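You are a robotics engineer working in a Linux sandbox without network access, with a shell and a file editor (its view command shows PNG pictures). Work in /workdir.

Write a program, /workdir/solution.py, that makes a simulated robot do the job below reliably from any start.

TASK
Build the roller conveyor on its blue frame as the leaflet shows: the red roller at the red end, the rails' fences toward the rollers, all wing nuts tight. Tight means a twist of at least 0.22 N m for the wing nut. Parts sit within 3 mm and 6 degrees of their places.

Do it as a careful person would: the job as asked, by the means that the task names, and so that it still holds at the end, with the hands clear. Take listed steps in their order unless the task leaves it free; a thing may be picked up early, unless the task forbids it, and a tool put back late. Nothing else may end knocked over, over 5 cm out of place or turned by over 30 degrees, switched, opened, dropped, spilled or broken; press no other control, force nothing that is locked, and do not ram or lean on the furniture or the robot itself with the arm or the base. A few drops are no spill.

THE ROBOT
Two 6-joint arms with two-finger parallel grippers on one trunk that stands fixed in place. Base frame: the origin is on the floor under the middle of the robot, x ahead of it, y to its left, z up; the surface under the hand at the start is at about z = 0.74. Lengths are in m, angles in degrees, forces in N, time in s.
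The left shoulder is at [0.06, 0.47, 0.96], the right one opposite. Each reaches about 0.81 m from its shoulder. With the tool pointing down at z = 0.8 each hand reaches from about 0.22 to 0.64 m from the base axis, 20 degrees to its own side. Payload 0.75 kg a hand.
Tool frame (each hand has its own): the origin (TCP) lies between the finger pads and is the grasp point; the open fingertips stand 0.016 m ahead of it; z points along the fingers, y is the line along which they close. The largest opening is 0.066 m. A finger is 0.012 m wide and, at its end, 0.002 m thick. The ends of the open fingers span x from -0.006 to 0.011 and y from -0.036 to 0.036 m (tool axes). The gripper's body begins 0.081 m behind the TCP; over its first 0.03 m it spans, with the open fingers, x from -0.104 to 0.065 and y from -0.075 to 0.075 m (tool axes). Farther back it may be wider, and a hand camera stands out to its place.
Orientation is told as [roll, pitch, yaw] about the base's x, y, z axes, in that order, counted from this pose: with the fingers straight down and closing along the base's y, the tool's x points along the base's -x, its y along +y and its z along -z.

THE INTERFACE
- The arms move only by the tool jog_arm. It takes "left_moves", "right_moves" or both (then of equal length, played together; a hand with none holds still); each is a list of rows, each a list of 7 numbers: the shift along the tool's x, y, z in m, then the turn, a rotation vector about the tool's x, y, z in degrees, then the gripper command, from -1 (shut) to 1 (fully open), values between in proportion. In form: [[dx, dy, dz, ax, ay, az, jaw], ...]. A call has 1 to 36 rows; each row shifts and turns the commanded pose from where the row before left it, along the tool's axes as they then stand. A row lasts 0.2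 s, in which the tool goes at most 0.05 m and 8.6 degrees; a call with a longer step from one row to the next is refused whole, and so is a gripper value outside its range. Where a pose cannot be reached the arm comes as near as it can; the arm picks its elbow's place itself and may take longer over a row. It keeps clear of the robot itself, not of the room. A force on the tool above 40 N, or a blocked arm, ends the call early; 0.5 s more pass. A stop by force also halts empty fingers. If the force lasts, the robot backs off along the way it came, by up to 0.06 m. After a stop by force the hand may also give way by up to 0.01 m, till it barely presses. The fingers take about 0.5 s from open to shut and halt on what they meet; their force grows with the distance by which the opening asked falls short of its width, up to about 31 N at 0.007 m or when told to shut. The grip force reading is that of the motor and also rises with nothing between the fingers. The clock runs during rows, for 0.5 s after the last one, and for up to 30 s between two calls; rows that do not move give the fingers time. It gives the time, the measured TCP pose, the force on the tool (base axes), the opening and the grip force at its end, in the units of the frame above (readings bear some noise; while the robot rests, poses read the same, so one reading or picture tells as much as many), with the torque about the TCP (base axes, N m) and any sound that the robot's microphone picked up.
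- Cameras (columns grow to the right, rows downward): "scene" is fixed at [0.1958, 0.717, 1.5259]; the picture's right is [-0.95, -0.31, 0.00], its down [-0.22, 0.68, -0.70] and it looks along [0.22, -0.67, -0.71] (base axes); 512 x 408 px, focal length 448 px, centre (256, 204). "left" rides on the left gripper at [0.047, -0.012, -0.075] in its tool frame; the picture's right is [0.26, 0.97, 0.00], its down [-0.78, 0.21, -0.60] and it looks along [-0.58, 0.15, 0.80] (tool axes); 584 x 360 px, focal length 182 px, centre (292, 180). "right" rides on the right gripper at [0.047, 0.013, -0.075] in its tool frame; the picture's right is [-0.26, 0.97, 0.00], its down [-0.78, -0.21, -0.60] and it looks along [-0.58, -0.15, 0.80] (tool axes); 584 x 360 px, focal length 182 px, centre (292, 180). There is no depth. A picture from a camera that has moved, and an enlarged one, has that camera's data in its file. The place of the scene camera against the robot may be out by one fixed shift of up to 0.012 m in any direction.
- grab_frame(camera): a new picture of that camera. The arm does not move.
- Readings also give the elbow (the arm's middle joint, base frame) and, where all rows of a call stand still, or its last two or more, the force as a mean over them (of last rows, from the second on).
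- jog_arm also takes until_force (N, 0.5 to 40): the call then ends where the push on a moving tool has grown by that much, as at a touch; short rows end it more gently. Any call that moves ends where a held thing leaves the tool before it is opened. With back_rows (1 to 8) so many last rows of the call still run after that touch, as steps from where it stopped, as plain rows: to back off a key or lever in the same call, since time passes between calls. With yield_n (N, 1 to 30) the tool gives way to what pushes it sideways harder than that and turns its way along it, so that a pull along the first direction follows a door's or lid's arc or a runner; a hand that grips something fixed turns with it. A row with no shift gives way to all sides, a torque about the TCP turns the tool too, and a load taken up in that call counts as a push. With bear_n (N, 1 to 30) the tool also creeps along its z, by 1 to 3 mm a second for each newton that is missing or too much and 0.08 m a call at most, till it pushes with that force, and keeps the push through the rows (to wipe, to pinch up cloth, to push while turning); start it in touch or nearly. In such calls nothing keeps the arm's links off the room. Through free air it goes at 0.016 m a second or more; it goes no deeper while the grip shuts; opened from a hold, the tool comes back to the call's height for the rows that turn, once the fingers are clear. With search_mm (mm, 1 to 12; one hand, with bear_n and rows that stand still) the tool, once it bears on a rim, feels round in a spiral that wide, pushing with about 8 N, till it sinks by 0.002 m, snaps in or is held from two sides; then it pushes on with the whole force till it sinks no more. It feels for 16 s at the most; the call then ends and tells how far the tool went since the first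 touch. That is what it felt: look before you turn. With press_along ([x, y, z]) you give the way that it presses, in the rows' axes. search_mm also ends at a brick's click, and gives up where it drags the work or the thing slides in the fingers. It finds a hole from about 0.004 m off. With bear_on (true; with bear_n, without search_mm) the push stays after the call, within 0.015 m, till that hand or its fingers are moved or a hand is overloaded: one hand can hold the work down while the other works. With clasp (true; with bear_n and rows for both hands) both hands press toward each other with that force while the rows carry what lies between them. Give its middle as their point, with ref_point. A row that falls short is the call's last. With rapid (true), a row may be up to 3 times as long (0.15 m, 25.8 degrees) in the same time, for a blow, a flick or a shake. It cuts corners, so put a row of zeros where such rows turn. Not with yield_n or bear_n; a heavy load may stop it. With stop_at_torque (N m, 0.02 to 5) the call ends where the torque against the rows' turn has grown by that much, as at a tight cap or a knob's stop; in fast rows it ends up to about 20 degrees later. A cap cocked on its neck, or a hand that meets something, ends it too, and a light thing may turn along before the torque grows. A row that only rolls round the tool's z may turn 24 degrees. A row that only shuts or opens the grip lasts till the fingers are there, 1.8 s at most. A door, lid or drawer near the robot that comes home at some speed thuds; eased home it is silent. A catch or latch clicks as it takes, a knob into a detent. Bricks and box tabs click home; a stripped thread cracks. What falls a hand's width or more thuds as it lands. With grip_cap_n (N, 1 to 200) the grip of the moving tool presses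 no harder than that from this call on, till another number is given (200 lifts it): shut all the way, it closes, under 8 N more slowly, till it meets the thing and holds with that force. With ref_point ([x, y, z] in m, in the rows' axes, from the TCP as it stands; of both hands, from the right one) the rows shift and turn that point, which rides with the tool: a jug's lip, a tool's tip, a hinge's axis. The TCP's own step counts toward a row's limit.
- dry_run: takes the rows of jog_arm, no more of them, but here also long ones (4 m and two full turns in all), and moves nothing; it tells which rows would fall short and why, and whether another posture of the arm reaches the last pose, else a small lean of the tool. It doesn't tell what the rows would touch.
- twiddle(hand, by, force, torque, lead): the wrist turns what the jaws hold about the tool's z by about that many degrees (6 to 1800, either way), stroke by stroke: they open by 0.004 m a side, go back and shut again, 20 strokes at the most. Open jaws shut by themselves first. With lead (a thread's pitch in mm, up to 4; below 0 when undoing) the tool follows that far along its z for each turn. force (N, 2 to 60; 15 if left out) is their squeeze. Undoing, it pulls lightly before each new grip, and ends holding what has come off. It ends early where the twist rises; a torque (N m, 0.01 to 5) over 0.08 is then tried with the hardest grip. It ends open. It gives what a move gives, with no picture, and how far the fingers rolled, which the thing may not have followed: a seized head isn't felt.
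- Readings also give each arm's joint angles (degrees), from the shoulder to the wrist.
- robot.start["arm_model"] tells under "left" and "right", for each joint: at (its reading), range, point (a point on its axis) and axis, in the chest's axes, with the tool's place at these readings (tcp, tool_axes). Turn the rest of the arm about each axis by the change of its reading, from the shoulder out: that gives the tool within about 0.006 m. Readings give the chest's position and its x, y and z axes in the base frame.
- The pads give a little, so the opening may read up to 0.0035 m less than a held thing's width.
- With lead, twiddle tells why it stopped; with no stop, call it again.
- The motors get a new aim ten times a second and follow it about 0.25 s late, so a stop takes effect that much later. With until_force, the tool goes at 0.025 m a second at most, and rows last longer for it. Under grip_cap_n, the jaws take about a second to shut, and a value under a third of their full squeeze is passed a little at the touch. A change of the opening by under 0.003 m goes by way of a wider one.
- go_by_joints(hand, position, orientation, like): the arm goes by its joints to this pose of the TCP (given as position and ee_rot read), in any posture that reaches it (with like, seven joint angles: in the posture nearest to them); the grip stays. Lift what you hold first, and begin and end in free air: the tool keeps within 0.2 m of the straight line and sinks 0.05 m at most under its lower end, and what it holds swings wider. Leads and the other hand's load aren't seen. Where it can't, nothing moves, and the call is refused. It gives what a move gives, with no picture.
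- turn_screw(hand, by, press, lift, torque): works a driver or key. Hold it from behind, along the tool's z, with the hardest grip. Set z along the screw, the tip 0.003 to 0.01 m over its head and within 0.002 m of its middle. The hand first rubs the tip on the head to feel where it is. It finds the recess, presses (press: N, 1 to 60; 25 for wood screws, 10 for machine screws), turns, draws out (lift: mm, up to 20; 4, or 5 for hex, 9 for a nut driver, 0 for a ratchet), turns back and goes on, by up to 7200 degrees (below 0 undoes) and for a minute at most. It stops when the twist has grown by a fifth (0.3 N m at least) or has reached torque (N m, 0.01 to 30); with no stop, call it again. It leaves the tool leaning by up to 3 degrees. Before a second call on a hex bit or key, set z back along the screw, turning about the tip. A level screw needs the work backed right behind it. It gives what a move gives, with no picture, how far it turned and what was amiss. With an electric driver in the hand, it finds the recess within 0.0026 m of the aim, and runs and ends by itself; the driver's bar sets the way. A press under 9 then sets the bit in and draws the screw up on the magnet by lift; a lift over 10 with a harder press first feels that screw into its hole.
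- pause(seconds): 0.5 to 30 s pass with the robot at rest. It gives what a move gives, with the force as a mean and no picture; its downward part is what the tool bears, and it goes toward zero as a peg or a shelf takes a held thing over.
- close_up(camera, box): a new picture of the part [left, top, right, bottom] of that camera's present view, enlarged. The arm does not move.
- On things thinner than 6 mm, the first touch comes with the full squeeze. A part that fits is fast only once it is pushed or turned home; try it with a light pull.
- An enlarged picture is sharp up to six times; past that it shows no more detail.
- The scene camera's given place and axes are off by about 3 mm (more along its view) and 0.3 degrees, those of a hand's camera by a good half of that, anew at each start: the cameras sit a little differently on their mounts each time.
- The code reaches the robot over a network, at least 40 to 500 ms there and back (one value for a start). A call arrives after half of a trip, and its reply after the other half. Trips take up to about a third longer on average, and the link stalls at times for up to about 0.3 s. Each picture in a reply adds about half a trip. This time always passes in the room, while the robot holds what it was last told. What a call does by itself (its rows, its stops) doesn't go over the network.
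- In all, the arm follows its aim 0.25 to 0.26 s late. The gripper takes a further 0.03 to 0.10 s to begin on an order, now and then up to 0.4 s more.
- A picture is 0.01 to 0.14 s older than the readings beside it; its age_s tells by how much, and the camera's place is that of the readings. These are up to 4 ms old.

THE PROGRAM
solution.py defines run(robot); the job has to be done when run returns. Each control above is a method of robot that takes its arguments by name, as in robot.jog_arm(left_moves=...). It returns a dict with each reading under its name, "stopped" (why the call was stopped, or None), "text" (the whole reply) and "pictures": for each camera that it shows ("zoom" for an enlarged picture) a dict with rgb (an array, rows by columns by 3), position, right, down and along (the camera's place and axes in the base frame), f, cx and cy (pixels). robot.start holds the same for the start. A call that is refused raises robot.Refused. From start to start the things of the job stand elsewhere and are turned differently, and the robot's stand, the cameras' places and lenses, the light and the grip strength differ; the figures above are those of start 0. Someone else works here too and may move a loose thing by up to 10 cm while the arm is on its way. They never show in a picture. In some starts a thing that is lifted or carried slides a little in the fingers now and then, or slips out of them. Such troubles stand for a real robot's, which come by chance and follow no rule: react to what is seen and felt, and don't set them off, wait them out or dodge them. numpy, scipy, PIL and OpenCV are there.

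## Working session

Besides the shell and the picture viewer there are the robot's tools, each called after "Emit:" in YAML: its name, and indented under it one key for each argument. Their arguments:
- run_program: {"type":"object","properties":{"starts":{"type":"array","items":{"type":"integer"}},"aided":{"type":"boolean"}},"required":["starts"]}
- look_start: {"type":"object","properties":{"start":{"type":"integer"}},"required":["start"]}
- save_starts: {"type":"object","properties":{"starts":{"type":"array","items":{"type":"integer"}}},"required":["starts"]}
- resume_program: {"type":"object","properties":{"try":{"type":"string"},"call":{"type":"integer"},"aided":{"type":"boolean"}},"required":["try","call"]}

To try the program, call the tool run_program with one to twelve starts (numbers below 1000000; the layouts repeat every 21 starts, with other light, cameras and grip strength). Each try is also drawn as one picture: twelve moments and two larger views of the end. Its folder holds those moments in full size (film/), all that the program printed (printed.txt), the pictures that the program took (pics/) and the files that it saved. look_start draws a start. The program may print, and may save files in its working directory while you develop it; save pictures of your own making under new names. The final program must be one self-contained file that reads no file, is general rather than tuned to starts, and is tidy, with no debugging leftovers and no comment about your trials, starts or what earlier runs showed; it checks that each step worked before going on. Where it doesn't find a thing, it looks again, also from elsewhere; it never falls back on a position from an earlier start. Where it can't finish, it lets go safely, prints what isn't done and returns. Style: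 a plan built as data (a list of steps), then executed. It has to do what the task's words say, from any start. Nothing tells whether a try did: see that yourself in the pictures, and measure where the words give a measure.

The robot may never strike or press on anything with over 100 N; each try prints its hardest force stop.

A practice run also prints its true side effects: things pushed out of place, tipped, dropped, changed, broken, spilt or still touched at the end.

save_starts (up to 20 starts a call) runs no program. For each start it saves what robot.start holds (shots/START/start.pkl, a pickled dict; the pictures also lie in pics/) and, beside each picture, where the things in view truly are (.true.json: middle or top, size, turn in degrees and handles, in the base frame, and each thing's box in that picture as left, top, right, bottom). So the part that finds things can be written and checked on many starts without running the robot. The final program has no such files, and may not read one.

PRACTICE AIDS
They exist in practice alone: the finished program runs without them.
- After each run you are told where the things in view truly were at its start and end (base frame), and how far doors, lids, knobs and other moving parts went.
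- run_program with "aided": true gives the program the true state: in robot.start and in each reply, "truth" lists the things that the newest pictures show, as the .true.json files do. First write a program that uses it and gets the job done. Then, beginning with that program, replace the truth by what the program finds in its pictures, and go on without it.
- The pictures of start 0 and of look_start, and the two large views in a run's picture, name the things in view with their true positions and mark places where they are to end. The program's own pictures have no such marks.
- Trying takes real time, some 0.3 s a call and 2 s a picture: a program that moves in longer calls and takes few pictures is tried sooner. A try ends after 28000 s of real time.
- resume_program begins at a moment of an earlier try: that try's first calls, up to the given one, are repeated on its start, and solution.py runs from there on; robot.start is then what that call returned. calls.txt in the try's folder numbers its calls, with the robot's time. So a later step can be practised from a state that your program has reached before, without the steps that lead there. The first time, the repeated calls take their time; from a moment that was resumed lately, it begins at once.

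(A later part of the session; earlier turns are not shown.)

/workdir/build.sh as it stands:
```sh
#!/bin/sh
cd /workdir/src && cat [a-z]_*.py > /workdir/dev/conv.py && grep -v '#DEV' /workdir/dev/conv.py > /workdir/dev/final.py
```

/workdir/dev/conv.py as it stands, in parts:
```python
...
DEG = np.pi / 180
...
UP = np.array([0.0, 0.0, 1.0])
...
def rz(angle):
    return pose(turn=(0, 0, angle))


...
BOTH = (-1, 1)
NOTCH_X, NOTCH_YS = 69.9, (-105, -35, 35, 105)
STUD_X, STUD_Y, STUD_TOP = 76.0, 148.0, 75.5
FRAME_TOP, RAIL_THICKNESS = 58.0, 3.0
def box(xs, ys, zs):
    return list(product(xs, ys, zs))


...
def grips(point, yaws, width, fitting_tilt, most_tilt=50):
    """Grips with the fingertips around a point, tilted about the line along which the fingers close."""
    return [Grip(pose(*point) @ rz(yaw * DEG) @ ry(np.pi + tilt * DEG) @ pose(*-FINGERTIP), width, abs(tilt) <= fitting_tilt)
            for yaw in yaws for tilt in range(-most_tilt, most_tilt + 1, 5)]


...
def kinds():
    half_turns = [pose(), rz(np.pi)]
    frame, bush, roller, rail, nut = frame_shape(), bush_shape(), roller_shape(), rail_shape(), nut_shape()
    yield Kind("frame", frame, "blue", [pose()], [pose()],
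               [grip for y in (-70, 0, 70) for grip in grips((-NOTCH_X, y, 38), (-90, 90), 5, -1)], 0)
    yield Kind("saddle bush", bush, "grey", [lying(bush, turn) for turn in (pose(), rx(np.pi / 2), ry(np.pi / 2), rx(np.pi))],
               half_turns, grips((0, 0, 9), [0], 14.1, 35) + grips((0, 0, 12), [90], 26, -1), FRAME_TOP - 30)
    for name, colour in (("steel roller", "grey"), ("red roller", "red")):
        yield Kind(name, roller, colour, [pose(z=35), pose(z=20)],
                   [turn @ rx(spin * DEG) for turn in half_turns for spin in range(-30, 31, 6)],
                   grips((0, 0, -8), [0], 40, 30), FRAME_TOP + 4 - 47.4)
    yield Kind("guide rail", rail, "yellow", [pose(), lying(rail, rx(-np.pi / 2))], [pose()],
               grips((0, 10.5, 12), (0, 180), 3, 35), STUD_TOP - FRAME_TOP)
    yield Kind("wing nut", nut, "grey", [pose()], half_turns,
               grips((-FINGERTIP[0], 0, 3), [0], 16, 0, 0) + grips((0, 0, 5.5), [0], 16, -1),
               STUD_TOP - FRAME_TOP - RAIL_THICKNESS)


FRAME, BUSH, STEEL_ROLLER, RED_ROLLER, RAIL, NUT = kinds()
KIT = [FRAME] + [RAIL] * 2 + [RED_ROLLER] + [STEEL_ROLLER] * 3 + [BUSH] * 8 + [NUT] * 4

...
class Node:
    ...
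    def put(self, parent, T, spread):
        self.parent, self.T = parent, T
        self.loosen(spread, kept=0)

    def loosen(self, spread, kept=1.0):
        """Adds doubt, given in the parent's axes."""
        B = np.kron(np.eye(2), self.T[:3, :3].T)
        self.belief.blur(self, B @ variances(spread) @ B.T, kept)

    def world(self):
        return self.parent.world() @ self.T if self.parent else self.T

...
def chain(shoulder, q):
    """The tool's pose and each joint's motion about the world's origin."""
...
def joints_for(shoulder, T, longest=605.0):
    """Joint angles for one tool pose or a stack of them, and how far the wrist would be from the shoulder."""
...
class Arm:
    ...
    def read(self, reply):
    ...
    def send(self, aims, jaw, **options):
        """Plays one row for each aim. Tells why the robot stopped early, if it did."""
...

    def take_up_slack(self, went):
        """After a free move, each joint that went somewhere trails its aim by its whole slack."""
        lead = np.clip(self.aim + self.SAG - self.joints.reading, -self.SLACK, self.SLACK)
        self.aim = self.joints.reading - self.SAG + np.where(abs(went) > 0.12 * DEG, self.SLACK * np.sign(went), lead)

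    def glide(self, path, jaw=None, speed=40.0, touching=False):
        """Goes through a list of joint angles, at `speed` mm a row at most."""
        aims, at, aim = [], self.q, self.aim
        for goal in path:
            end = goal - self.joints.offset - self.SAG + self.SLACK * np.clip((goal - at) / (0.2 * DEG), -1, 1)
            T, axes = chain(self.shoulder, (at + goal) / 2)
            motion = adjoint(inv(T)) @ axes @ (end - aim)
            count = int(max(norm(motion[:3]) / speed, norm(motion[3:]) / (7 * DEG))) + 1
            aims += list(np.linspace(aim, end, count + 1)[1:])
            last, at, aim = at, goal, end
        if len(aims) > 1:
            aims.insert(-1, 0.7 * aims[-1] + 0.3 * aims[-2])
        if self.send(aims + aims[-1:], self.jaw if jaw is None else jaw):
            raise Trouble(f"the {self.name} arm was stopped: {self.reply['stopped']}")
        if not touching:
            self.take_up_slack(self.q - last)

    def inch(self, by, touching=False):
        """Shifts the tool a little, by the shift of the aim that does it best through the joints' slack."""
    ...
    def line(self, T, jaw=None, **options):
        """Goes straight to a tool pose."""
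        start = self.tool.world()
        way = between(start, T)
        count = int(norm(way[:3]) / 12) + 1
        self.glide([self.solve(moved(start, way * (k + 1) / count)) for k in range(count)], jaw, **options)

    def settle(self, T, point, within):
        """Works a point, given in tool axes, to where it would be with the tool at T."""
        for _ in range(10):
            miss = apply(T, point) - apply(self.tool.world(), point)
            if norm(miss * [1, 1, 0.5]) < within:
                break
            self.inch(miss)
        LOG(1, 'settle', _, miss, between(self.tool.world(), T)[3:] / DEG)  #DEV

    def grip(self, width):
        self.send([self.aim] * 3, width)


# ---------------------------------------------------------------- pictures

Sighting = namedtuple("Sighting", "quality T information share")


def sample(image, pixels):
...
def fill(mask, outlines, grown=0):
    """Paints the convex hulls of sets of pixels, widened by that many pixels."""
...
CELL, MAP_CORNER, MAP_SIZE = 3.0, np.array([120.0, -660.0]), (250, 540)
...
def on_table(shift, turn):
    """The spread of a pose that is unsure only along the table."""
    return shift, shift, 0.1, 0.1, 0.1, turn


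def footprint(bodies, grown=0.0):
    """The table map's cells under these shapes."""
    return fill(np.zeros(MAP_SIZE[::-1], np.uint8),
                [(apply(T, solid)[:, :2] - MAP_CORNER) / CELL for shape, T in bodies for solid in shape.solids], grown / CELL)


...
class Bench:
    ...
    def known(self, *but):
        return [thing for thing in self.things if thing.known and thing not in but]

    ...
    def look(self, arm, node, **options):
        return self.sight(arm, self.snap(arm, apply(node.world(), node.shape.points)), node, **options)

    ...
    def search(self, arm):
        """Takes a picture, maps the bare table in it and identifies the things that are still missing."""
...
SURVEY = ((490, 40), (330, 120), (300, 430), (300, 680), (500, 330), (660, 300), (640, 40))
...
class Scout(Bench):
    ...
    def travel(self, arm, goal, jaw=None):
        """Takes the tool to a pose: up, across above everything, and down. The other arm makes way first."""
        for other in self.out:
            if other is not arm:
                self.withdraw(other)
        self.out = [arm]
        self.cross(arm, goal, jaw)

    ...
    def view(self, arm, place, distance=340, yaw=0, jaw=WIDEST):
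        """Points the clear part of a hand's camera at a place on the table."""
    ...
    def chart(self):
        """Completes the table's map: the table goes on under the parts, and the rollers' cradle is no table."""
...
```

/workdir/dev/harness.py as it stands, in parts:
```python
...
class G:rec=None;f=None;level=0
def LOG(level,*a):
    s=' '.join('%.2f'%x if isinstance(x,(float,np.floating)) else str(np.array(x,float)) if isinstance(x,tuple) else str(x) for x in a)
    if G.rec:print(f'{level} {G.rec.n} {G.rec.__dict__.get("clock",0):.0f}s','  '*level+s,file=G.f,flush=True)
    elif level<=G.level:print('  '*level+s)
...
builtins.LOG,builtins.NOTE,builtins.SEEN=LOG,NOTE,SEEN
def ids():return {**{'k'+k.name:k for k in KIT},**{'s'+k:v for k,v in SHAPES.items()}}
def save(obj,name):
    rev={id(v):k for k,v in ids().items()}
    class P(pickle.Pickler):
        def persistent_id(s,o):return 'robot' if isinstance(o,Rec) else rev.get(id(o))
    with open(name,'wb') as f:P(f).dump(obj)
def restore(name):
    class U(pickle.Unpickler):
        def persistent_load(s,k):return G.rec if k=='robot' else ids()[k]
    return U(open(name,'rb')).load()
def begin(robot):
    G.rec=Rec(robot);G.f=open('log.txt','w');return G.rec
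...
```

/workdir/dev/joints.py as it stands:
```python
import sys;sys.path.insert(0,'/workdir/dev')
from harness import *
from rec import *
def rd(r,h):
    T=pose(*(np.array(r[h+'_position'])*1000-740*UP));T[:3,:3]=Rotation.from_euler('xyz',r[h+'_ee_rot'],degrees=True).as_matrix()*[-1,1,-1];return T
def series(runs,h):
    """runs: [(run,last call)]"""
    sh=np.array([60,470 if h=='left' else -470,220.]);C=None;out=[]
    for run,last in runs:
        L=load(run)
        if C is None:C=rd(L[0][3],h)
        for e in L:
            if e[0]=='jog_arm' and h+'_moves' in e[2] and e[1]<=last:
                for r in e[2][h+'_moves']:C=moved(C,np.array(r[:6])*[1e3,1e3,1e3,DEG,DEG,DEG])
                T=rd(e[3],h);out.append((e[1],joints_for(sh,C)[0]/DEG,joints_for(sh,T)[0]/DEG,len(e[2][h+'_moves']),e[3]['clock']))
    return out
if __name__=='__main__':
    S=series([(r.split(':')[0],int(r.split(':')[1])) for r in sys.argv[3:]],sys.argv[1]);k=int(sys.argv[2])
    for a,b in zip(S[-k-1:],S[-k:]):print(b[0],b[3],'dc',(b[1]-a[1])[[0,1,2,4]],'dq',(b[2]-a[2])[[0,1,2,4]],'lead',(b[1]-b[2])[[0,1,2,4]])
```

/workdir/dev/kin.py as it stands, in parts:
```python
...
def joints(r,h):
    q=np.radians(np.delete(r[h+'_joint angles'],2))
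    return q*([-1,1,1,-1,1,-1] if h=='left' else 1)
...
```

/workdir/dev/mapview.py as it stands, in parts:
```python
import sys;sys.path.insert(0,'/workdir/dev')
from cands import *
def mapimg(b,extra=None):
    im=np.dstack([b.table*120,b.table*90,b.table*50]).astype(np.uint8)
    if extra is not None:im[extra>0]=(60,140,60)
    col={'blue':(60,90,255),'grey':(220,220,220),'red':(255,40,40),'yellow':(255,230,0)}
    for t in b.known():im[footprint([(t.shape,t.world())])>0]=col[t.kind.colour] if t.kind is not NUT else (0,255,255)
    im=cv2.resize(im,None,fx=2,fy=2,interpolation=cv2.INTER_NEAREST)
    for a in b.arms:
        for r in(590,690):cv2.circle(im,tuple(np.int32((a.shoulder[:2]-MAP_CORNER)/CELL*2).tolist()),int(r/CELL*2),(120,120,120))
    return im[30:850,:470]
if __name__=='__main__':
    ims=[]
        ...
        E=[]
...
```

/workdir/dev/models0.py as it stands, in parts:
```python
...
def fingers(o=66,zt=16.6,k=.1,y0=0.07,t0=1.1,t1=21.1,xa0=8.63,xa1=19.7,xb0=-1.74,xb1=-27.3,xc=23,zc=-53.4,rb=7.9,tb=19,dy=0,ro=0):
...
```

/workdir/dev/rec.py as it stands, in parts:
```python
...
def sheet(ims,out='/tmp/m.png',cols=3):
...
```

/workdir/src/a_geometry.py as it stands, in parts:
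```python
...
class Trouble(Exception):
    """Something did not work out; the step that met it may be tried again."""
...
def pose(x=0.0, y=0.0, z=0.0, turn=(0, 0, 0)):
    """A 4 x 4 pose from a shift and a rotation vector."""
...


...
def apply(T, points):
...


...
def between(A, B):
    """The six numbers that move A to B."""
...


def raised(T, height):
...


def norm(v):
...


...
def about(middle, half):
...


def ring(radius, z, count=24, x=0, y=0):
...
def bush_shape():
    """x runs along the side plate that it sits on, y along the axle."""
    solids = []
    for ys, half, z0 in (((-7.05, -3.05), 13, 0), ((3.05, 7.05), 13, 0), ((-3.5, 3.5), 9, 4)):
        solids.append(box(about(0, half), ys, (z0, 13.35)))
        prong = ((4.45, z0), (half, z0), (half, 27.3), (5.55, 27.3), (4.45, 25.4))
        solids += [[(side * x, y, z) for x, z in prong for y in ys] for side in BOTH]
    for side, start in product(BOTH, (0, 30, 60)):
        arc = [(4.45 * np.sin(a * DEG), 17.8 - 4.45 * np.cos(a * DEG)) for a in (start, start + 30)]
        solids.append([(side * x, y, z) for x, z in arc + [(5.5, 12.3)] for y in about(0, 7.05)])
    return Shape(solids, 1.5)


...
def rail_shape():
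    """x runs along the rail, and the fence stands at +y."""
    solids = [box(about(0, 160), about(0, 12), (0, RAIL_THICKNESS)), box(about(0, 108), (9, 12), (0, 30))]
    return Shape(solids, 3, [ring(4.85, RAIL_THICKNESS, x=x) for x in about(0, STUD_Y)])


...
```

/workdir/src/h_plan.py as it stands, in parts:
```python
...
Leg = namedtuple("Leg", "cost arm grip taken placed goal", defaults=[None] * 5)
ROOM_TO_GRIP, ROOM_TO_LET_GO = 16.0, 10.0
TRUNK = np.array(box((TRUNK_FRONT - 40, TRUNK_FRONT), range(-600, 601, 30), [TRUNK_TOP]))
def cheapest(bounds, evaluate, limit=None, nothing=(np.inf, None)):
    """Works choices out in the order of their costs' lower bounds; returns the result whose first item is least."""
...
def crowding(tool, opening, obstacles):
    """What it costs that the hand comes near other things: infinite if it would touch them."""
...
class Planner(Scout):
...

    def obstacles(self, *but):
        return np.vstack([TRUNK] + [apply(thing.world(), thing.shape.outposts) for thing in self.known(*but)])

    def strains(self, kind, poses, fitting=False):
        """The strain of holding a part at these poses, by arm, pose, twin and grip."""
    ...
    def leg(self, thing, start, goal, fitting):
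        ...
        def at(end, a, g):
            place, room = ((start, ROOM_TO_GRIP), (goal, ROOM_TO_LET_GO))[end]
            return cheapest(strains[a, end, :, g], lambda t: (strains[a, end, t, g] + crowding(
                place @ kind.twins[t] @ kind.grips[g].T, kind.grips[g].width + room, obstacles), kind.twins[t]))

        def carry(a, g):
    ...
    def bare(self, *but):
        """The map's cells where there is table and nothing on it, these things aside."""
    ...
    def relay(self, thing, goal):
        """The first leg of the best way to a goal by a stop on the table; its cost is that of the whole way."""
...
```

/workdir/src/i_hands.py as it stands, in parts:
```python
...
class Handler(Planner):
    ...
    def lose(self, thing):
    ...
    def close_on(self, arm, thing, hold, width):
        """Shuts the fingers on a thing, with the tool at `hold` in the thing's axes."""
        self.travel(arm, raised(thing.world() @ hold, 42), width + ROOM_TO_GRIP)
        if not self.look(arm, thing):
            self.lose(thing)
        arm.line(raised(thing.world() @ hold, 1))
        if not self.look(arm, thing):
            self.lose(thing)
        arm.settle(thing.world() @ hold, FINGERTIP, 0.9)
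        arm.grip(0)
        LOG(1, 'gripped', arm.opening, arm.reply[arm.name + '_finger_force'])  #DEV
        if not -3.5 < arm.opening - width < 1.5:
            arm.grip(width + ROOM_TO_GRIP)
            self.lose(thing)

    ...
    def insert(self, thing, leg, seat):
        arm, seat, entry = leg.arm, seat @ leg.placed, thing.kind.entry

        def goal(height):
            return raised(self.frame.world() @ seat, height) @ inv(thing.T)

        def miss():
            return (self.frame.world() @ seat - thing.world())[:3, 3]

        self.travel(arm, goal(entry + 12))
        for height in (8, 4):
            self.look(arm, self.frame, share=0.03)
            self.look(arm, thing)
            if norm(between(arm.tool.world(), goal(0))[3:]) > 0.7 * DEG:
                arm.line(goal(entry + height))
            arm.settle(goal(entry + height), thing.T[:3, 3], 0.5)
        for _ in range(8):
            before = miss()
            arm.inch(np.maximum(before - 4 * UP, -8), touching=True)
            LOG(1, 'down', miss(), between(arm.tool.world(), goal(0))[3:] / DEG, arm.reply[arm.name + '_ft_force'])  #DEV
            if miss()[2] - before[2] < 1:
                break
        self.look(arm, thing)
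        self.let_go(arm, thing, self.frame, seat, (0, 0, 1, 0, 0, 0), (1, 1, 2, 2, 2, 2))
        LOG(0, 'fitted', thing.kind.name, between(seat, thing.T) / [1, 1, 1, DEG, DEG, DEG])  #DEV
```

```bash
cd /workdir && export OMP_NUM_THREADS=1 OPENBLAS_NUM_THREADS=1; python - <<'EOF'
def sub(f,*pairs):
    s=open(f).read()
    for a,b in zip(pairs[::2],pairs[1::2]):
        assert a in s,(f,a);s=s.replace(a,b)
    open(f,'w').write(s)
open('dev/ed.py','w').write('''def sub(f,*pairs):
    import glob
    f=glob.glob('/workdir/src/'+f+'_*.py')[0] if len(f)==1 else f
    s=open(f).read()
    for a,b in zip(pairs[::2],pairs[1::2]):
        assert a in s,(f,a);s=s.replace(a,b)
    open(f,'w').write(s)
def span(f,a,b,new):
    import glob
    f=glob.glob('/workdir/src/'+f+'_*.py')[0]
    s=open(f).read();i=s.index(a);j=s.index(b,i+1) if b else len(s)
    open(f,'w').write(s[:i]+new+s[j:])
''')
import sys;sys.path.insert(0,'dev')
from ed import *
sub('a',"(((-7.05, -3.05), 13, 0), ((3.05, 7.05), 13, 0), ((-3.5, 3.5), 9, 4))","(((-7, -3.15), 12.85, 0), ((3.15, 7), 12.85, 0), ((-3.5, 3.5), 8.9, 4))",
 "13.35","13.25","17.8 - 4.45","17.7 - 4.45","about(0, 7.05)","about(0, 7)",
 "[box(about(0, 160), about(0, 12), (0, RAIL_THICKNESS)), box(about(0, 108), (9, 12), (0, 30))]","[box(about(0, 160), about(0, 11.85), (0, RAIL_THICKNESS)), box(about(0, 107.4), (9.25, 11.85), (0, 29.8))]","ring(4.85,","ring(4.7,")
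span('d',"    def take_up_slack","    def glide",'''    def take_up_slack(self, went):
        """After a free move, each joint that went somewhere trails its aim by about its whole slack."""
        lead = np.clip(self.aim + self.SAG - self.joints.reading, -self.SLACK, self.SLACK)
        trailing = np.where(abs(went) > 0.12 * DEG, self.SLACK * np.sign(went), lead)
        self.aim = self.joints.reading - self.SAG + 0.6 * lead + 0.4 * trailing

''')
sub('d',"self.inch(miss)","self.inch(0.85 * miss)","norm(miss * [1, 1, 0.5]) < within","norm(miss / within) < 1")
span('d',"    def grip(",None,'''    def grip(self, width):
        self.send([self.aim] * 3, width)

    def release(self, width):
        """Stops pushing and opens the fingers."""
        T = chain(self.shoulder, self.aim)[0]
        T[:3, 3] = chain(self.shoulder, self.joints.reading - self.SAG)[0][:3, 3]
        self.send([joints_for(self.shoulder, T)[0]] * 3, width)
''')
sub('h',"ROOM_TO_GRIP, ROOM_TO_LET_GO = 16.0, 10.0","FINGER_ROOM = 12.0",
'''            place, room = ((start, ROOM_TO_GRIP), (goal, ROOM_TO_LET_GO))[end]
            return cheapest(strains[a, end, :, g], lambda t: (strains[a, end, t, g] + crowding(
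                place @ kind.twins[t] @ kind.grips[g].T, kind.grips[g].width + room, obstacles), kind.twins[t]))
''','''            place, grip = (start, goal)[end], kind.grips[g]
            return cheapest(strains[a, end, :, g], lambda t: (strains[a, end, t, g] + crowding(
                place @ kind.twins[t] @ grip.T, grip.width + FINGER_ROOM, obstacles), kind.twins[t]))
''','''    def obstacles(self, *but):
        return np.vstack([TRUNK] + [apply(thing.world(), thing.shape.outposts) for thing in self.known(*but)])
''','''    def obstacles(self, but):
        others = [thing for thing in self.known(but) if thing.parent is not but]
        return np.vstack([TRUNK] + [apply(thing.world(), thing.shape.outposts) for thing in others])
''')
s=open('src/h_plan.py').read()
s+='''
    def clearing(self, distance):
        """Where to park the things that are in the way if the frame slides that far; None if it cannot be done."""
        slab = apply(self.frame.T, box((min(distance, 0) - 88, max(distance, 0) + 88), about(0, 160), [0]))
        swept, near = (fill(footprint([]), [(slab[:, :2] - MAP_CORNER) / CELL], margin / CELL) for margin in (3, 12))
        ahead = apply(self.frame.T, box(np.sign(distance) * np.array([88, abs(distance) + 108]), about(0, 168), [0]))
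        ahead = fill(footprint([]), [(ahead[:, :2] - MAP_CORNER) / CELL] if distance else [])
        starts = {thing: thing.T for thing in self.known(self.frame)
                  if not thing.parent and (ahead & footprint([(thing.shape, thing.T)])).any()}
        if (swept & self.cradle).any() and distance:
            return None
        moves = []
        for thing in sorted(starts, key=lambda thing: -thing.T[0, 3] * distance):
            yaws = [90] if thing.kind is RAIL else range(0, 180, 45)
            heading = pose(turn=between(pose(), self.frame.T)[3:] * UP)
            turns = [heading @ rz(yaw * DEG) @ thing.kind.rests[0] for yaw in yaws]
            spots = self.spots(thing, self.bare(thing) & ~near, turns, *((9, 1) if thing.kind is RAIL else (24, 7)))
            packing = norm(spots[:, :3, 3] - thing.T[:3, 3]) / 300 + (thing.kind is RAIL) * spots[:, 0, 3] / 10

            def to(s):
                return packing[s] + self.leg(thing, thing.T, spots[s], False).cost, spots[s]
            moves.append((thing, cheapest(packing, to, 12)[1]))
            if moves[-1][1] is None:
                moves = None
                break
            thing.T = moves[-1][1]
        for thing, T in starts.items():
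            thing.T = T
        return moves
'''
open('src/h_plan.py','w').write(s)
sub('i','ROOM_TO_GRIP','FINGER_ROOM','ROOM_TO_LET_GO','FINGER_ROOM',"FINGERTIP, 0.9)","FINGERTIP, (1, 1, 1.5))","for height in (8, 4):","for height, within in ((9, (1.5, 1.5, 4)), (4.5, (0.5, 0.5, 3))):","thing.T[:3, 3], 0.5)","thing.T[:3, 3], within)","arm.grip(arm.opening + FINGER_ROOM)","arm.release(arm.opening + FINGER_ROOM)",
"        self.travel(arm, goal(entry + 12))\n","        self.frame.loosen(on_table(0.5, 0.2))\n        self.travel(arm, goal(entry + 12))\n")
s=open('src/i_hands.py').read()
s+='''
    def slide_frame(self, distance):
        """Slides the frame over the table, along its own x."""
        frame = self.frame
        leg = self.leg(frame, frame.T, frame.T @ pose(x=distance), False)
        if not leg.arm:
            raise Trouble("the frame cannot be gripped")
        arm = leg.arm
        LOG(0, 'slide', distance, arm.name, leg.cost)  #DEV
        self.close_on(arm, frame, leg.grip.T, leg.grip.width)
        start = arm.tool.world()
        try:
            arm.line(pose(*frame.T[:2, 0] * (distance + 6 * np.sign(distance))) @ start, speed=7, touching=True)
            LOG(1, 'slid', (arm.tool.world() - start)[:3, 3], arm.reply[arm.name + '_ft_force'])  #DEV
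        finally:
            frame.put(None, pose(*(arm.tool.world() - start)[:2, 3]) @ frame.T, on_table(4, 3))
            arm.release(leg.grip.width + FINGER_ROOM)
        arm.line(raised(arm.tool.world(), 80))
        if not self.look(arm, frame, tries=12):
            self.lose(frame)
        LOG(0, 'frame at', between(pose(), frame.T) / [1, 1, 1, DEG, DEG, DEG])  #DEV
'''
open('src/i_hands.py','w').write(s)
sub('b','[grip for y in (-70, 0, 70) for grip in grips((-NOTCH_X, y, 38), (-90, 90), 5, -1)], 0)','grips((-NOTCH_X, 0, 40), (-90, 90), 5, -1, 35), 0)',
'KIT = [FRAME]','FRAME_WITH_RAILS = FRAME._replace(grips=grips((10.5 - STUD_X, 0, FRAME_TOP + 14), (-90, 90), 3, -1, 35))\nKIT = [FRAME]',"FRAME_TOP - 30)","FRAME_TOP - 31.5)")
sub('dev/harness.py',"{'k'+k.name:k for k in KIT},","{'k'+k.name:k for k in KIT},'kFR':FRAME_WITH_RAILS,")
EOF
cat > src/j_job.py <<'EOF'


# ---------------------------------------------------------------- the job

Seat = namedtuple("Seat", "kind T")
BUSH_SEATS = [Seat(BUSH, pose(side * NOTCH_X, y, 31.5) @ rz(np.pi / 2)) for y in NOTCH_YS for side in BOTH]
ROLLER_SEATS = ([Seat(STEEL_ROLLER, pose(0, y, 48.8)) for y in NOTCH_YS[:0:-1]] + [Seat(RED_ROLLER, pose(0, NOTCH_YS[0], 48.8))])
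RAIL_SEATS = [Seat(RAIL, pose(side * STUD_X, 0, FRAME_TOP) @ rz(side * np.pi / 2)) for side in BOTH[::-1]]
NUT_SEATS = [Seat(NUT, pose(side * STUD_X, end * STUD_Y, FRAME_TOP + RAIL_THICKNESS)) for end, side in product(BOTH, BOTH)]
RELAY_COST = 1.3


class Builder(Handler):
    """The steps of the job."""

    def find(self, thing):
        """Looks for a thing around the place where it was last, from several sides, and then all over the bench."""
        last = thing.world()[:2, 3]
        around = [(last, 260, 0), (last, 260, 70), (last, 340, -60)] if last.any() else []
        everywhere = [(np.array([x, y * side]), 300, yaw) for yaw in (0, 60) for side in BOTH for x, y in SURVEY]
        missing = len(self.missing(thing.kind))
        for place, distance, yaw in around + everywhere:
            arm = min(self.arms, key=lambda arm: norm(arm.shoulder[:2] - place) - 150 * (arm in self.out))
            self.view(arm, place, distance, yaw)
            self.search(arm)
            if len(self.missing(thing.kind)) < missing:
                return
        raise Trouble(f"a {thing.kind.name} is not found")

    def draw_near(self, seats, later=()):
        """Slides the frame toward the robot till these seats, and if it is cheap the later ones, are in easy reach."""
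        distances = np.arange(0, -201, -8)

        def worst(group):
            return np.max([self.strains(seat.kind, [self.frame.T @ pose(x=x) @ seat.T for x in distances], True).min((0, 2, 3))
                           for seat in group], 0, initial=0)

        def with_clearing(k):
            moves = self.clearing(distances[k])
            return (np.inf, None) if moves is None else (costs[k] + 0.15 * len(moves), (distances[k], moves))
        costs = worst(seats) + np.minimum(worst(later), 0.8) - distances / 400 + 0.4 * (distances < 0)
        choice = cheapest(costs, with_clearing)[1]
        if choice is None:
            raise Trouble("the frame cannot be brought within reach")
        LOG(0, 'draw', choice[0], 'strain', worst(seats)[distances == choice[0]], (worst(later) + 0 * costs)[distances == choice[0]], [(t.kind.name, t.T[:2, 3], T[:2, 3]) for t, T in choice[1]])  #DEV
        for thing, spot in choice[1]:
            self.shift(thing, self.leg(thing, thing.T, spot, False))
        if choice[0]:
            self.slide_frame(choice[0])

    def shift(self, thing, leg):
        self.pick(thing, leg)
        self.set_down(thing, leg)

    def fetch(self, seat):
        """Gets the handiest loose part for a seat into a hand that can fit it."""
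        for _ in range(4):
            goal = self.frame.T @ seat.T
            loose = [thing for thing in self.known() if thing.kind is seat.kind and not thing.parent]
            leg, thing = min(((self.leg(thing, thing.T, goal, True), thing) for thing in loose), key=lambda way: way[0].cost)
            if leg.cost > RELAY_COST:
                first, other = min(((self.relay(thing, goal), thing) for thing in loose), key=lambda way: way[0].cost)
                if first.cost + RELAY_COST < leg.cost:
                    self.shift(other, first)
                    continue
            self.pick(thing, leg)
            return thing, leg
        raise Trouble(f"no {seat.kind.name} can be brought to its place")

    def fit(self, seat):
        thing, leg = self.fetch(seat)
        SAVE(self, 'held')  #DEV
        self.insert(thing, leg, seat.T)

    def recover(self):
        for thing in self.things:
            if not thing.known:
                self.find(thing)


Step = namedtuple("Step", "text action arguments")
PLAN = [
    Step("find the frame and the parts", Builder.survey, ()),
    Step("bring the frame within reach", Builder.draw_near, (BUSH_SEATS + ROLLER_SEATS + RAIL_SEATS, NUT_SEATS)),
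    *[Step(f"fit a {seat.kind.name}", Builder.fit, (seat,)) for seat in BUSH_SEATS + ROLLER_SEATS + RAIL_SEATS],
    Step("bring the studs within reach", Builder.draw_near, (NUT_SEATS,)),
]
EOF
cat >> dev/harness.py <<'EOF'
def SAVE(b,tag):
    if G.rec:save(b,f'state_{tag}.pkl' if tag!='held' else f'state_held{G.rec.n}.pkl');LOG(0,'STATE',tag,time.strftime('%T'))
builtins.SAVE=SAVE
def steps(b,first=0,last=99,attempts=3):
    try:
        for k,step in list(enumerate(PLAN))[first:last]:
            for attempt in range(attempts):
                LOG(0,'STEP',k,step.text,attempt)
                try:
                    if k:b.recover()
                    step.action(b,*step.arguments);SAVE(b,k);break
                except Trouble as t:LOG(0,'TROUBLE',t)
            else:print('gave up at',k,step.text);return
    finally:SAVE(b,'end')
EOF
./build.sh; cat > /tmp/a.py <<'EOF'
import sys;sys.path.insert(0,'/workdir/dev')
from mapview import *
ims=[]
class Dry(Builder):
    def pick(s,thing,leg):
        if not leg.arm:raise Trouble('no grip')
        LOG(0,'pick',thing.kind.name,thing.T[:2,3].round(),leg.arm.name,leg.cost,'lean',round(np.arccos(-(thing.T@leg.taken@leg.grip.T)[2,2])/DEG),round(np.arccos(-(leg.goal@leg.placed@leg.grip.T)[2,2])/DEG),'to',leg.goal[:2,3].round())
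    def set_down(s,thing,leg):thing.T=leg.goal
    def insert(s,thing,leg,seat):thing.parent,thing.T=s.frame,seat
    def slide_frame(s,d):s.frame.T=s.frame.T@pose(x=d);ims.append(mapimg(s,s.cradle))
for r in sys.argv[1:]:
    b=restore(f'/workdir/runs/{r}/state_survey.pkl');b.__class__=Dry;b.chart();t=time.time()
    for st in PLAN[1:]:st.action(b,*st.arguments)
    for s in NUT_SEATS:b.fit(s)
    print(time.time()-t)
sheet(ims,cols=4)
EOF
python /tmp/a.py 012_start0 012_start19 2>&1| sed 's/np.float64//g;s/  */ /g'
```

```text
/workdir/dev/conv.py:1225: RuntimeWarning: invalid value encountered in multiply
 LOG(0, 'draw', choice[0], 'strain', worst(seats)[distances == choice[0]], (worst(later) + 0 * costs)[distances == choice[0]], [(t.kind.name, t.T[:2, 3], T[:2, 3]) for t, T in choice[1]]) #DEV
draw -80 strain [0.85] [inf] [('guide rail', array([335.06, 67.96]), array([270., 69.])), ('guide rail', array([391.66, 50.6 ]), array([306., 57.]))]
pick guide rail [335. 68.] left 0.01 lean 0 0 to [270. 69.]
pick guide rail [392. 51.] left 0.02 lean 0 0 to [306. 57.]
pick saddle bush [ 428. -296.] right 0.01 lean 0 0 to [361. -37.]
pick saddle bush [ 306. -126.] right 1.11 lean 15 15 to [501. -38.]
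pick saddle bush [ 533. -201.] right 0.28 lean 10 10 to [361. 33.]
pick saddle bush [ 478. -211.] right 1.46 lean 5 5 to [414. -30.]
pick saddle bush [414. -30.] left 1.36 lean 20 20 to [501. 32.]
pick saddle bush [ 351. -255.] right 1.65 lean 20 20 to [362. 103.]
pick saddle bush [ 575. -264.] right 0.89 lean 10 10 to [414. -9.]
pick saddle bush [414. -9.] left 0.53 lean 10 10 to [501. 102.]
pick saddle bush [ 517. -126.] right 1.22 lean 10 10 to [414. -9.]
pick saddle bush [414. -9.] left 0.52 lean 10 10 to [362. 173.]
pick saddle bush [ 586. -142.] right 1.65 lean 15 15 to [435. 12.]
pick saddle bush [435. 12.] left 0.33 lean 10 10 to [502. 172.]
pick steel roller [369. 333.] left 0.05 lean 0 0 to [432. 172.]
pick steel roller [511. 347.] left 0.06 lean 0 0 to [432. 102.]
pick steel roller [583. 354.] left 0.17 lean 5 8 to [431. 32.]
pick red roller [440. 340.] left 0.90 lean 10 15 to [431. -38.]
pick guide rail [306. 57.] left 0.67 lean 15 15 to [507. 67.]
pick guide rail [270. 69.] left 0.19 lean 0 0 to [355. 68.]
draw -56 strain [0.03] [0.] []
pick wing nut [ 458. -344.] right 0.70 lean 0 0 to [298. -80.]
pick wing nut [ 497. -279.] right 0.70 lean 0 0 to [450. -81.]
pick wing nut [ 416. -186.] right 4.00 lean 0 0 to [ 519. -177.]
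pick wing nut [ 519. -177.] right 4.00 lean 0 0 to [ 519. -177.]
pick wing nut [ 519. -177.] right 4.00 lean 0 0 to [ 519. -177.]
pick wing nut [ 519. -177.] right 4.00 lean 0 0 to [ 519. -177.]
Traceback (most recent call last):
 File "/tmp/a.py", line 14, in <module>
 for s in NUT_SEATS:b.fit(s)
 ~~~~~^^^
 File "/workdir/dev/conv.py", line 1251, in fit
 thing, leg = self.fetch(seat)
 ~~~~~~~~~~^^^^^^
 File "/workdir/dev/conv.py", line 1248, in fetch
 raise Trouble(f"no {seat.kind.name} can be brought to its place")
conv.Trouble: no wing nut can be brought to its place
```

```bash
cd /workdir && export OMP_NUM_THREADS=1 OPENBLAS_NUM_THREADS=1; cp /tmp/a.py dev/dry.py; python - <<'EOF'
import sys;sys.path.insert(0,'dev')
from ed import *
sub('j','for end, side in product(BOTH, BOTH)]','for end in BOTH[::-1] for side in BOTH]',
'''    Step("bring the studs within reach", Builder.draw_near, (NUT_SEATS,)),
''','''    Step("bring the blue end's studs within reach", Builder.draw_near, (NUT_SEATS[:2],)),
    *[Step("fit a wing nut at the blue end", Builder.fit, (seat,)) for seat in NUT_SEATS[:2]],
    Step("bring the red end's studs within reach", Builder.draw_near, (NUT_SEATS[2:],)),
    *[Step("fit a wing nut at the red end", Builder.fit, (seat,)) for seat in NUT_SEATS[2:]],
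''',"(worst(later) + 0 * costs)","(worst(later) + 0 * distances)")
sub('dev/dry.py',"    for s in NUT_SEATS:b.fit(s)\n","")
EOF
./build.sh; python dev/dry.py 012_start19 012_start8 2>&1| sed 's/np.float64//g;s/  */ /g'
cat > solution.py <<'EOF'
import os;os.environ['OMP_NUM_THREADS']='1'
import sys;sys.path.insert(0,'/workdir/dev')
from harness import *
def run(robot):
    begin(robot);b=restore('/workdir/runs/012_start0/state_survey.pkl');b.__class__=Builder;b.chart()
    steps(b,1,17)
EOF
```

```text
Traceback (most recent call last):
 File "/workdir/dev/dry.py", line 13, in <module>
 for st in PLAN[1:]:st.action(b,*st.arguments)
 ~~~~~~~~~^^^^^^^^^^^^^^^^^
 File "/workdir/dev/conv.py", line 1224, in draw_near
 raise Trouble("the frame cannot be brought within reach")
conv.Trouble: the frame cannot be brought within reach
```

Emit:
resume_program:
  try: "012_start0"
  call: 118

```text
start 0: the program ran to its end; ended at 764 s after 492 calls; force stops 0; side effects: none; picture: runs/014_start0/film.png
truly, at the start (base frame, m): saddle bush middle [0.43, -0.294, 0.754], turned 36.0 degrees; saddle bush middle [0.534, -0.198, 0.754], turned 50.0 degrees; saddle bush middle [0.479, -0.209, 0.754], turned 124.0 degrees; saddle bush middle [0.305, -0.125, 0.754], turned -143.0 degrees; saddle bush middle [0.518, -0.123, 0.754], turned -145.0 degrees; saddle bush middle [0.577, -0.262, 0.754], turned 82.0 degrees; saddle bush middle [0.351, -0.254, 0.754], turned 166.0 degrees; saddle bush middle [0.588, -0.139, 0.754], turned -17.0 degrees; steel roller middle [0.365, 0.336, 0.775], turned 6.0 degrees; steel roller middle [0.58, 0.359, 0.775], turned 6.0 degrees; steel roller middle [0.509, 0.351, 0.775], turned 6.0 degrees; brake roller middle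 [0.437, 0.343, 0.775], turned 6.0 degrees; guide rail middle [0.391, 0.053, 0.755], turned -90.0 degrees; guide rail middle [0.333, 0.07, 0.755], turned -86.0 degrees; wing nut middle [0.417, -0.184, 0.75], turned -162.0 degrees; wing nut middle [0.499, -0.278, 0.75], turned 4.0 degrees
truly, at the end (base frame, m): saddle bush middle [0.522, -0.016, 0.786], turned 91.0 degrees; saddle bush middle [0.521, 0.054, 0.786], turned -89.0 degrees; saddle bush middle [0.38, 0.051, 0.786], turned -88.0 degrees; saddle bush middle [0.429, -0.095, 0.754], turned -129.0 degrees; saddle bush middle [0.588, -0.139, 0.754], turned -17.0 degrees; steel roller middle [0.365, 0.336, 0.775], turned 6.0 degrees; steel roller middle [0.58, 0.359, 0.775], turned 6.0 degrees; steel roller middle [0.509, 0.351, 0.775], turned 6.0 degrees; brake roller middle [0.437, 0.343, 0.775], turned 6.0 degrees; guide rail middle [0.305, 0.06, 0.755], turned -90.0 degrees; guide rail middle [0.269, 0.07, 0.755], turned -90.0 degrees; wing nut middle [0.417, -0.184, 0.75], turned -162.0 degrees; wing nut middle [0.499, -0.278, 0.75], turned 4.0 degrees; wing nut middle [0.46, -0.344, 0.75], turned 32.0 degrees; conveyor frame middle [0.449, 0.087, 0.779], turned -89.0 degrees; leaflet middle [0.741, 0.061, 0.873], turned -91.0 degrees
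gave up at 6 fit a saddle bush
```

```bash
cd /workdir && grep -v STATE runs/014_start0/log.txt | grep -E "^0|slid|gripped|identify.* 0\.[6-9].*sh|q 0\.[0-5]" | sed 's/np.float64//g;s/  */ /g'| cut -c1-170; grep settle runs/014_start0/log.txt | awk '{printf $5" "}'
```

```text
0 0 0s STEP 1 bring the frame within reach 0
0 0 0s draw -80 strain [0.85] [inf] [('guide rail', array([335.06, 67.96]), array([270., 69.])), ('guide rail', array([391.66, 50.6 ]), array([306., 57.]))]
0 0 0s pick guide rail [335.06 67.96 -0. ] left cost 0.01 lean 0.07 w 3 to [270. 69. 0.]
1 6 131s gripped 2.40 30.50
0 14 141s pick guide rail [391.44 50.91 -0.01] left cost 0.02 lean 0.05 w 3 to [306. 57. 0.]
1 20 148s gripped 2.50 30.70
0 28 158s slide -80 left 0.07
1 35 166s gripped 4.60 31.00
1 36 170s slid [-60.11 16.46 0.61] [17.7, -7.3, -2.8]
0 39 174s frame at [450.77 84.22 0.1 0.08 0.06 1.2 ]
0 39 174s STEP 2 fit a saddle bush 0
0 39 174s pick saddle bush [ 427.96 -295.4 -0.01] right cost 0.04 lean 0.04 w 14.10 to [383.1 -22.26 31.53]
1 47 188s gripped 13.50 31.40
1 52 194s see saddle bush q 0.59 sh 0.87 chi 0 [-0. 0.1 0. ] [-0.1 -0.1 0. ]
0 69 208s fitted saddle bush [ 0.04 -0.14 0.17 0.18 0.02 0.23]
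0 69 208s STEP 3 fit a saddle bush 0
0 69 208s pick saddle bush [ 516.89 -126.79 -0.01] right cost 2.35 lean 25.00 w 14.10 to [522.13 -19.9 31.48]
1 72 221s see saddle bush q 0.00 sh 1.00 chi 0 [ 0. -0. 0.] [ 0. 0. -0.]
0 72 221s TROUBLE the saddle bush is not where it was thought to be
0 72 221s STEP 3 fit a saddle bush 1
1 81 230s identify saddle bush [429. -99.] [0.37 0.38 0.92 0.92] sh 1.00 other 0.26
0 81 230s pick saddle bush [ 532.35 -201.48 0. ] right cost 2.36 lean 24.98 w 14.10 to [522.07 -19.95 31.47]
1 87 254s gripped 13.50 31.00
0 108 273s fitted saddle bush [ 0.25 -0.5 -0.78 0.22 -0.2 -0.33]
0 108 273s STEP 4 fit a saddle bush 0
0 108 273s pick saddle bush [ 305.78 -126.54 -0. ] right cost 0.69 lean 15.00 w 14.10 to [380.63 47.28 31.75]
1 114 281s gripped 13.60 31.60
0 140 304s fitted saddle bush [-0.06 -0.15 -0.42 0.16 -0.19 0.06]
0 140 304s STEP 5 fit a saddle bush 0
0 140 304s pick saddle bush [ 477.8 -211.57 0. ] right cost 1.92 lean 0.01 w 26 to [ 288. -135. 0.]
1 147 316s gripped 25.40 31.30
0 155 330s pick saddle bush [ 288.51 -136.38 0.02] left cost 2.01 lean 25.01 w 14.10 to [520.34 50.05 31.63]
1 165 356s gripped 13.50 30.70
0 185 374s fitted saddle bush [ 0.02 0.47 -0.96 -0.09 -0.02 -0.01]
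0 185 374s STEP 6 fit a saddle bush 0
0 185 374s pick saddle bush [ 349.8 -256.16 0. ] right cost 2.52 lean 25.00 w 14.10 to [379.6 117.61 31.94]
1 194 394s gripped 13.50 31.30
1 229 432s see saddle bush q 0.45 sh 0.30 chi 22 [-0.4 -4.6 -6. ] [ 0.3 0.1 -0. ]
0 229 432s TROUBLE the saddle bush is not where it was thought to be
0 229 432s STEP 6 fit a saddle bush 1
1 258 479s see frame q 0.00 sh 0.00 chi 0 [0. 0. 0.] [0. 0. 0.]
1 263 484s see frame q 0.00 sh 0.00 chi 0 [0. 0. 0.] [0. 0. 0.]
1 273 494s see frame q 0.00 sh 0.00 chi 0 [0. 0. 0.] [0. 0. 0.]
1 299 526s see frame q 0.00 sh 0.00 chi 0 [0. 0. 0.] [0. 0. 0.]
1 309 536s see frame q 0.00 sh 0.00 chi 0 [0. 0. 0.] [0. 0. 0.]
1 330 566s see frame q 0.00 sh 0.00 chi 0 [0. 0. 0.] [0. 0. 0.]
1 335 571s see frame q 0.00 sh 0.00 chi 0 [0. 0. 0.] [0. 0. 0.]
0 335 571s TROUBLE the table is not in view
0 335 571s STEP 6 fit a saddle bush 2
1 364 614s see frame q 0.00 sh 0.00 chi 0 [0. 0. 0.] [0. 0. 0.]
1 369 619s see frame q 0.00 sh 0.00 chi 0 [0. 0. 0.] [0. 0. 0.]
1 379 629s see frame q 0.00 sh 0.00 chi 0 [0. 0. 0.] [0. 0. 0.]
1 405 660s see frame q 0.00 sh 0.00 chi 0 [0. 0. 0.] [0. 0. 0.]
1 415 671s see frame q 0.00 sh 0.00 chi 0 [0. 0. 0.] [0. 0. 0.]
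1 436 700s see frame q 0.00 sh 0.00 chi 0 [0. 0. 0.] [0. 0. 0.]
1 441 705s see frame q 0.00 sh 0.00 chi 0 [0. 0. 0.] [0. 0. 0.]
1 443 710s see frame q 0.00 sh 0.00 chi 0 [0. 0. 0.] [0. 0. 0.]
1 448 714s see frame q 0.00 sh 0.00 chi 0 [0. 0. 0.] [0. 0. 0.]
1 474 746s see frame q 0.00 sh 0.00 chi 0 [0. 0. 0.] [0. 0. 0.]
1 484 757s see frame q 0.00 sh 0.00 chi 0 [0. 0. 0.] [0. 0. 0.]
0 492 762s TROUBLE a saddle bush is not found
1 0 1 2 2 2 1 1 4 0 0 9 1 3 1 2 3 9 9 
```

```bash
cd /workdir && export OMP_NUM_THREADS=1 OPENBLAS_NUM_THREADS=1; awk '$2>=196 && $2<=229' runs/014_start0/log.txt | sed 's/  */ /g'| cut -c1-150; python dev/show.py 014_start0 211,212a,226a,229a,231,52 3;python dev/joints.py right 24 012_start0:118 014_start0:225 | sed 's/  */ /g'
```

```text
1 196 396s see saddle bush q 0.86 sh 0.86 chi 1 [-0.5 0.1 -0.1] [-0.4 -0.3 -0.2]
0 196 396s STATE held 16:54:49
1 198 402s see frame q 0.67 sh 0.31 chi 1 [-0.2 -0.2 0.5] [-0. -0.1 0.1]
1 199 402s see saddle bush q 0.74 sh 0.86 chi 2 [-0. 0. -0.] [0.1 0.5 0. ]
2 201 407s inch [ 56.1 123.35 12.55] cmd [ 55.6 122.85 6.3 ] went [ 6.79 14.2 11.2 ] F [-0.8, -1.6, 2.2]
2 202 408s inch [ 51.45 113.27 3.18] cmd [ 50.95 113.77 3.18] went [-0.78 -0.22 -7.69] F [-1.9, -5.6, 3.5]
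2 203 409s inch [ 52.18 113.6 9.68] cmd [ 53.68 113.6 10.93] went [0.59 1.39 6.48] F [-9.0, -18.3, 4.6]
2 204 410s inch [ 51.67 112.36 4.22] cmd [ 50.67 112.86 4.22] went [-0. 0. 0.2] F [-9.0, -18.1, 4.2]
2 205 411s inch [ 51.67 112.36 4.05] cmd [ 51.67 112.36 4.05] went [ 1.02 1.88 -1.13] F [-2.5, -5.2, 6.2]
2 206 412s inch [ 50.69 110.55 5.08] cmd [ 50.69 111.05 6.33] went [ -1.34 -2.8 -16. ] F [2.6, 4.0, 1.3]
2 207 413s inch [ 52.16 113.56 18.5 ] cmd [ 53.16 114.06 19.75] went [-0.12 1.43 16.36] F [-8.4, -16.0, 3.3]
2 208 413s inch [ 52.43 112.46 4.64] cmd [ 54.93 109.46 -0.36] went [-0.01 0.1 0.1 ] F [-7.1, -15.5, 2.7]
2 209 414s inch [ 52.43 112.37 4.55] cmd [ 53.93 110.87 4.55] went [ 0.16 -0.07 -5.58] F [-6.7, -14.6, 3.0]
2 210 415s inch [ 52.27 112.5 9.28] cmd [ 53.27 113. 10.53] went [ 1.35 3.35 13.12] F [-9.2, -20.6, 7.2]
1 210 415s settle 9 [ 61.5 132.36 10.92] [-0.98 2.21 -0.76]
1 211 415s see frame q 0.75 sh 0.39 chi 2 [0.2 0.5 0.5] [ 0. -0.1 0.1]
1 212 415s see saddle bush q 0.71 sh 0.86 chi 1 [-0. -0. -0.] [ 0. 0.2 -0. ]
2 214 420s inch [ 58.98 126.99 25.01] cmd [ 60.98 124.99 18.76] went [ 3.13 6.27 11.63] F [-7.6, -14.1, 2.2]
2 215 421s inch [ 56.94 122.68 15.05] cmd [ 57.44 122.18 15.05] went [ 1.58 3.36 15.32] F [-9.4, -19.4, 3.9]
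2 216 422s inch [ 55.64 119.8 2.13] cmd [ 56.14 117.8 -2.87] went [0.1 0.1 0.11] F [-8.4, -19.5, 3.3]
2 217 423s inch [ 55.51 119.71 2.04] cmd [ 56.01 119.21 2.04] went [ 0.76 1.2 -4.01] F [-1.8, -3.8, 4.0]
2 218 423s inch [ 54.77 118.57 5.5 ] cmd [ 54.27 118.07 1.75] went [-0.11 -0.1 -0.49] F [-5.1, -10.4, 4.8]
2 219 424s inch [ 54.86 118.69 5.9 ] cmd [ 55.36 118.19 5.9 ] went [0.21 0.4 0.29] F [-10.1, -23.1, 5.9]
2 220 425s inch [ 54.68 118.28 5.69] cmd [ 55.18 117.28 1.94] went [ 0.32 0.8 -4.5 ] F [-1.4, -4.9, 5.2]
2 221 426s inch [ 54.36 117.58 9.52] cmd [ 54.86 117.08 9.52] went [-0.11 -0.29 2.09] F [-3.9, -9.9, 5.1]
2 222 427s inch [ 54.51 117.83 7.75] cmd [ 55.01 115.83 2.75] went [ 0.46 0.71 -5.5 ] F [-1.2, -3.4, 4.0]
2 223 428s inch [ 54.04 117.18 12.44] cmd [ 55.04 117.68 13.69] went [-0.09 -0.1 -0.4 ] F [-1.8, -3.3, 4.6]
1 223 428s settle 9 [ 63.58 137.86 14.64] [-0.15 -0.31 0.69]
2 224 429s inch [ 63.66 137.95 -8. ] cmd [ 64.66 138.45 -6.75] went [ -0.04 0.39 -11.52] F [-1.6, -4.5, 4.9]
1 224 429s down [ 63.82 137.61 -4.41] [-0.09 -0.11 0.56] [-1.6, -4.5, 4.9]
2 225 430s inch [ 63.82 137.61 -8. ] cmd [ 62.82 135.61 -6.75] went [ 0.01 -0.1 -0.3 ] F [-0.9, -3.3, 4.4]
1 225 430s down [ 63.81 137.71 -4.12] [-0.09 -0.11 0.57] [-0.9, -3.3, 4.4]
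1 226 430s see saddle bush q 0.72 sh 0.86 chi 0 [-0. -0. -0.] [0. 0.1 0. ]
1 229 432s see saddle bush q 0.45 sh 0.30 chi 22 [-0.4 -4.6 -6. ] [ 0.3 0.1 -0. ]
0 229 432s TROUBLE the saddle bush is not where it was thought to be
0 229 432s STEP 6 fit a saddle bush 1
200 16 dc [ 0.07 -0.93 0.31 -0.41] dq [-0.02 0.23 -0.44 -0.01] lead [ 0.04 -1.71 2.04 -1.43]
201 2 dc [ 0.14 5.78 -11.14 5.3 ] dq [ 0.02 4.63 -11.87 5.35] lead [ 0.16 -0.56 2.77 -1.47]
202 2 dc [ 0.14 1.06 -1. -0.03] dq [ 0.08 -0. 1.53 -1.29] lead [ 0.22 0.51 0.23 -0.21]
203 2 dc [-0.09 1.39 -3.2 1.76] dq [-0.01 0.09 -1.52 1. ] lead [ 0.15 1.81 -1.44 0.55]
204 2 dc [ 0.12 0.71 -0.5 -0.19] dq [ 0. 0. -0.04 0.04] lead [ 0.27 2.51 -1.89 0.32]
205 2 dc [ 0.01 0.48 0. -0.47] dq [ 0. -0.07 0.2 -0.8 ] lead [ 0.27 3.06 -2.1 0.65]
206 2 dc [ 0.04 0.26 0. -0.25] dq [-0.01 0.47 2.37 -1.69] lead [ 0.32 2.85 -4.47 2.09]
207 2 dc [-0.05 -1.05 0. 1.02] dq [ 0. -0.54 -2.15 2.31] lead [ 0.27 2.35 -2.32 0.81]
208 2 dc [-0.31 0.9 0. -0.94] dq [ 0. 0.11 -0.25 0.13] lead [-0.04 3.13 -2.07 -0.27]
209 2 dc [-0.14 0.43 0. -0.44] dq [ 0.04 0.09 0.92 -0.95] lead [-0.22 3.47 -2.99 0.24]
210 2 dc [-0. -0.15 0. 0.15] dq [-0.01 -0.31 -2.17 1.29] lead [-0.21 3.63 -0.82 -0.9 ]
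213 14 dc [ 0.2 -0.92 6.56 -2.43] dq [ 0.02 -2.18 12.64 -5.54] lead [-0.02 4.9 -6.9 2.21]
214 2 dc [-0.18 2.17 -6.56 4.29] dq [-0.01 2.69 -7.69 4.79] lead [-0.2 4.37 -5.76 1.71]
215 2 dc [ 0.01 -0.7 0. 0.69] dq [-0.03 -0.27 -2.68 1.94] lead [-0.16 3.94 -3.09 0.46]
216 2 dc [-0.04 1.04 0. -1.03] dq [ 0.03 -0.02 0.01 -0.04] lead [-0.23 4.99 -3.1 -0.54]
217 2 dc [ 0.02 0.57 0. -0.56] dq [ 0.02 -0.13 0.91 -1.24] lead [-0.23 5.69 -4.01 0.15]
218 2 dc [ 0.1 0.59 0. -0.57] dq [ 0.02 0.18 -0.23 0.15] lead [-0.14 6.11 -3.78 -0.56]
219 2 dc [ 0.01 0.2 0. -0.19] dq [-0.03 -0.15 0.18 -0.22] lead [-0.11 6.45 -3.96 -0.54]
220 2 dc [-0.01 0.57 0. -0.57] dq [ 0.04 0.49 -0.16 -0.47] lead [-0.15 6.53 -3.8 -0.63]
221 2 dc [ 0.01 -0.15 0. 0.14] dq [-0.05 -0.17 -0.05 0.28] lead [-0.1 6.56 -3.74 -0.76]
222 2 dc [-0.04 0.5 0. -0.5 ] dq [ 0.04 0.08 0.84 -1.18] lead [-0.18 6.98 -4.59 -0.08]
223 2 dc [ 0.02 -0.54 0. 0.53] dq [ 0. -0.11 0.3 -0.19] lead [-0.16 6.55 -4.89 0.64]
224 2 dc [ 0.03 1.05 0. -1.03] dq [-0.02 0.36 1.42 -1.9 ] lead [-0.11 7.25 -6.31 1.5 ]
225 2 dc [ 0.06 0.84 0. -0.82] dq [-0. -0.06 0.17 -0.11] lead [-0.05 8.14 -6.48 0.8 ]
```

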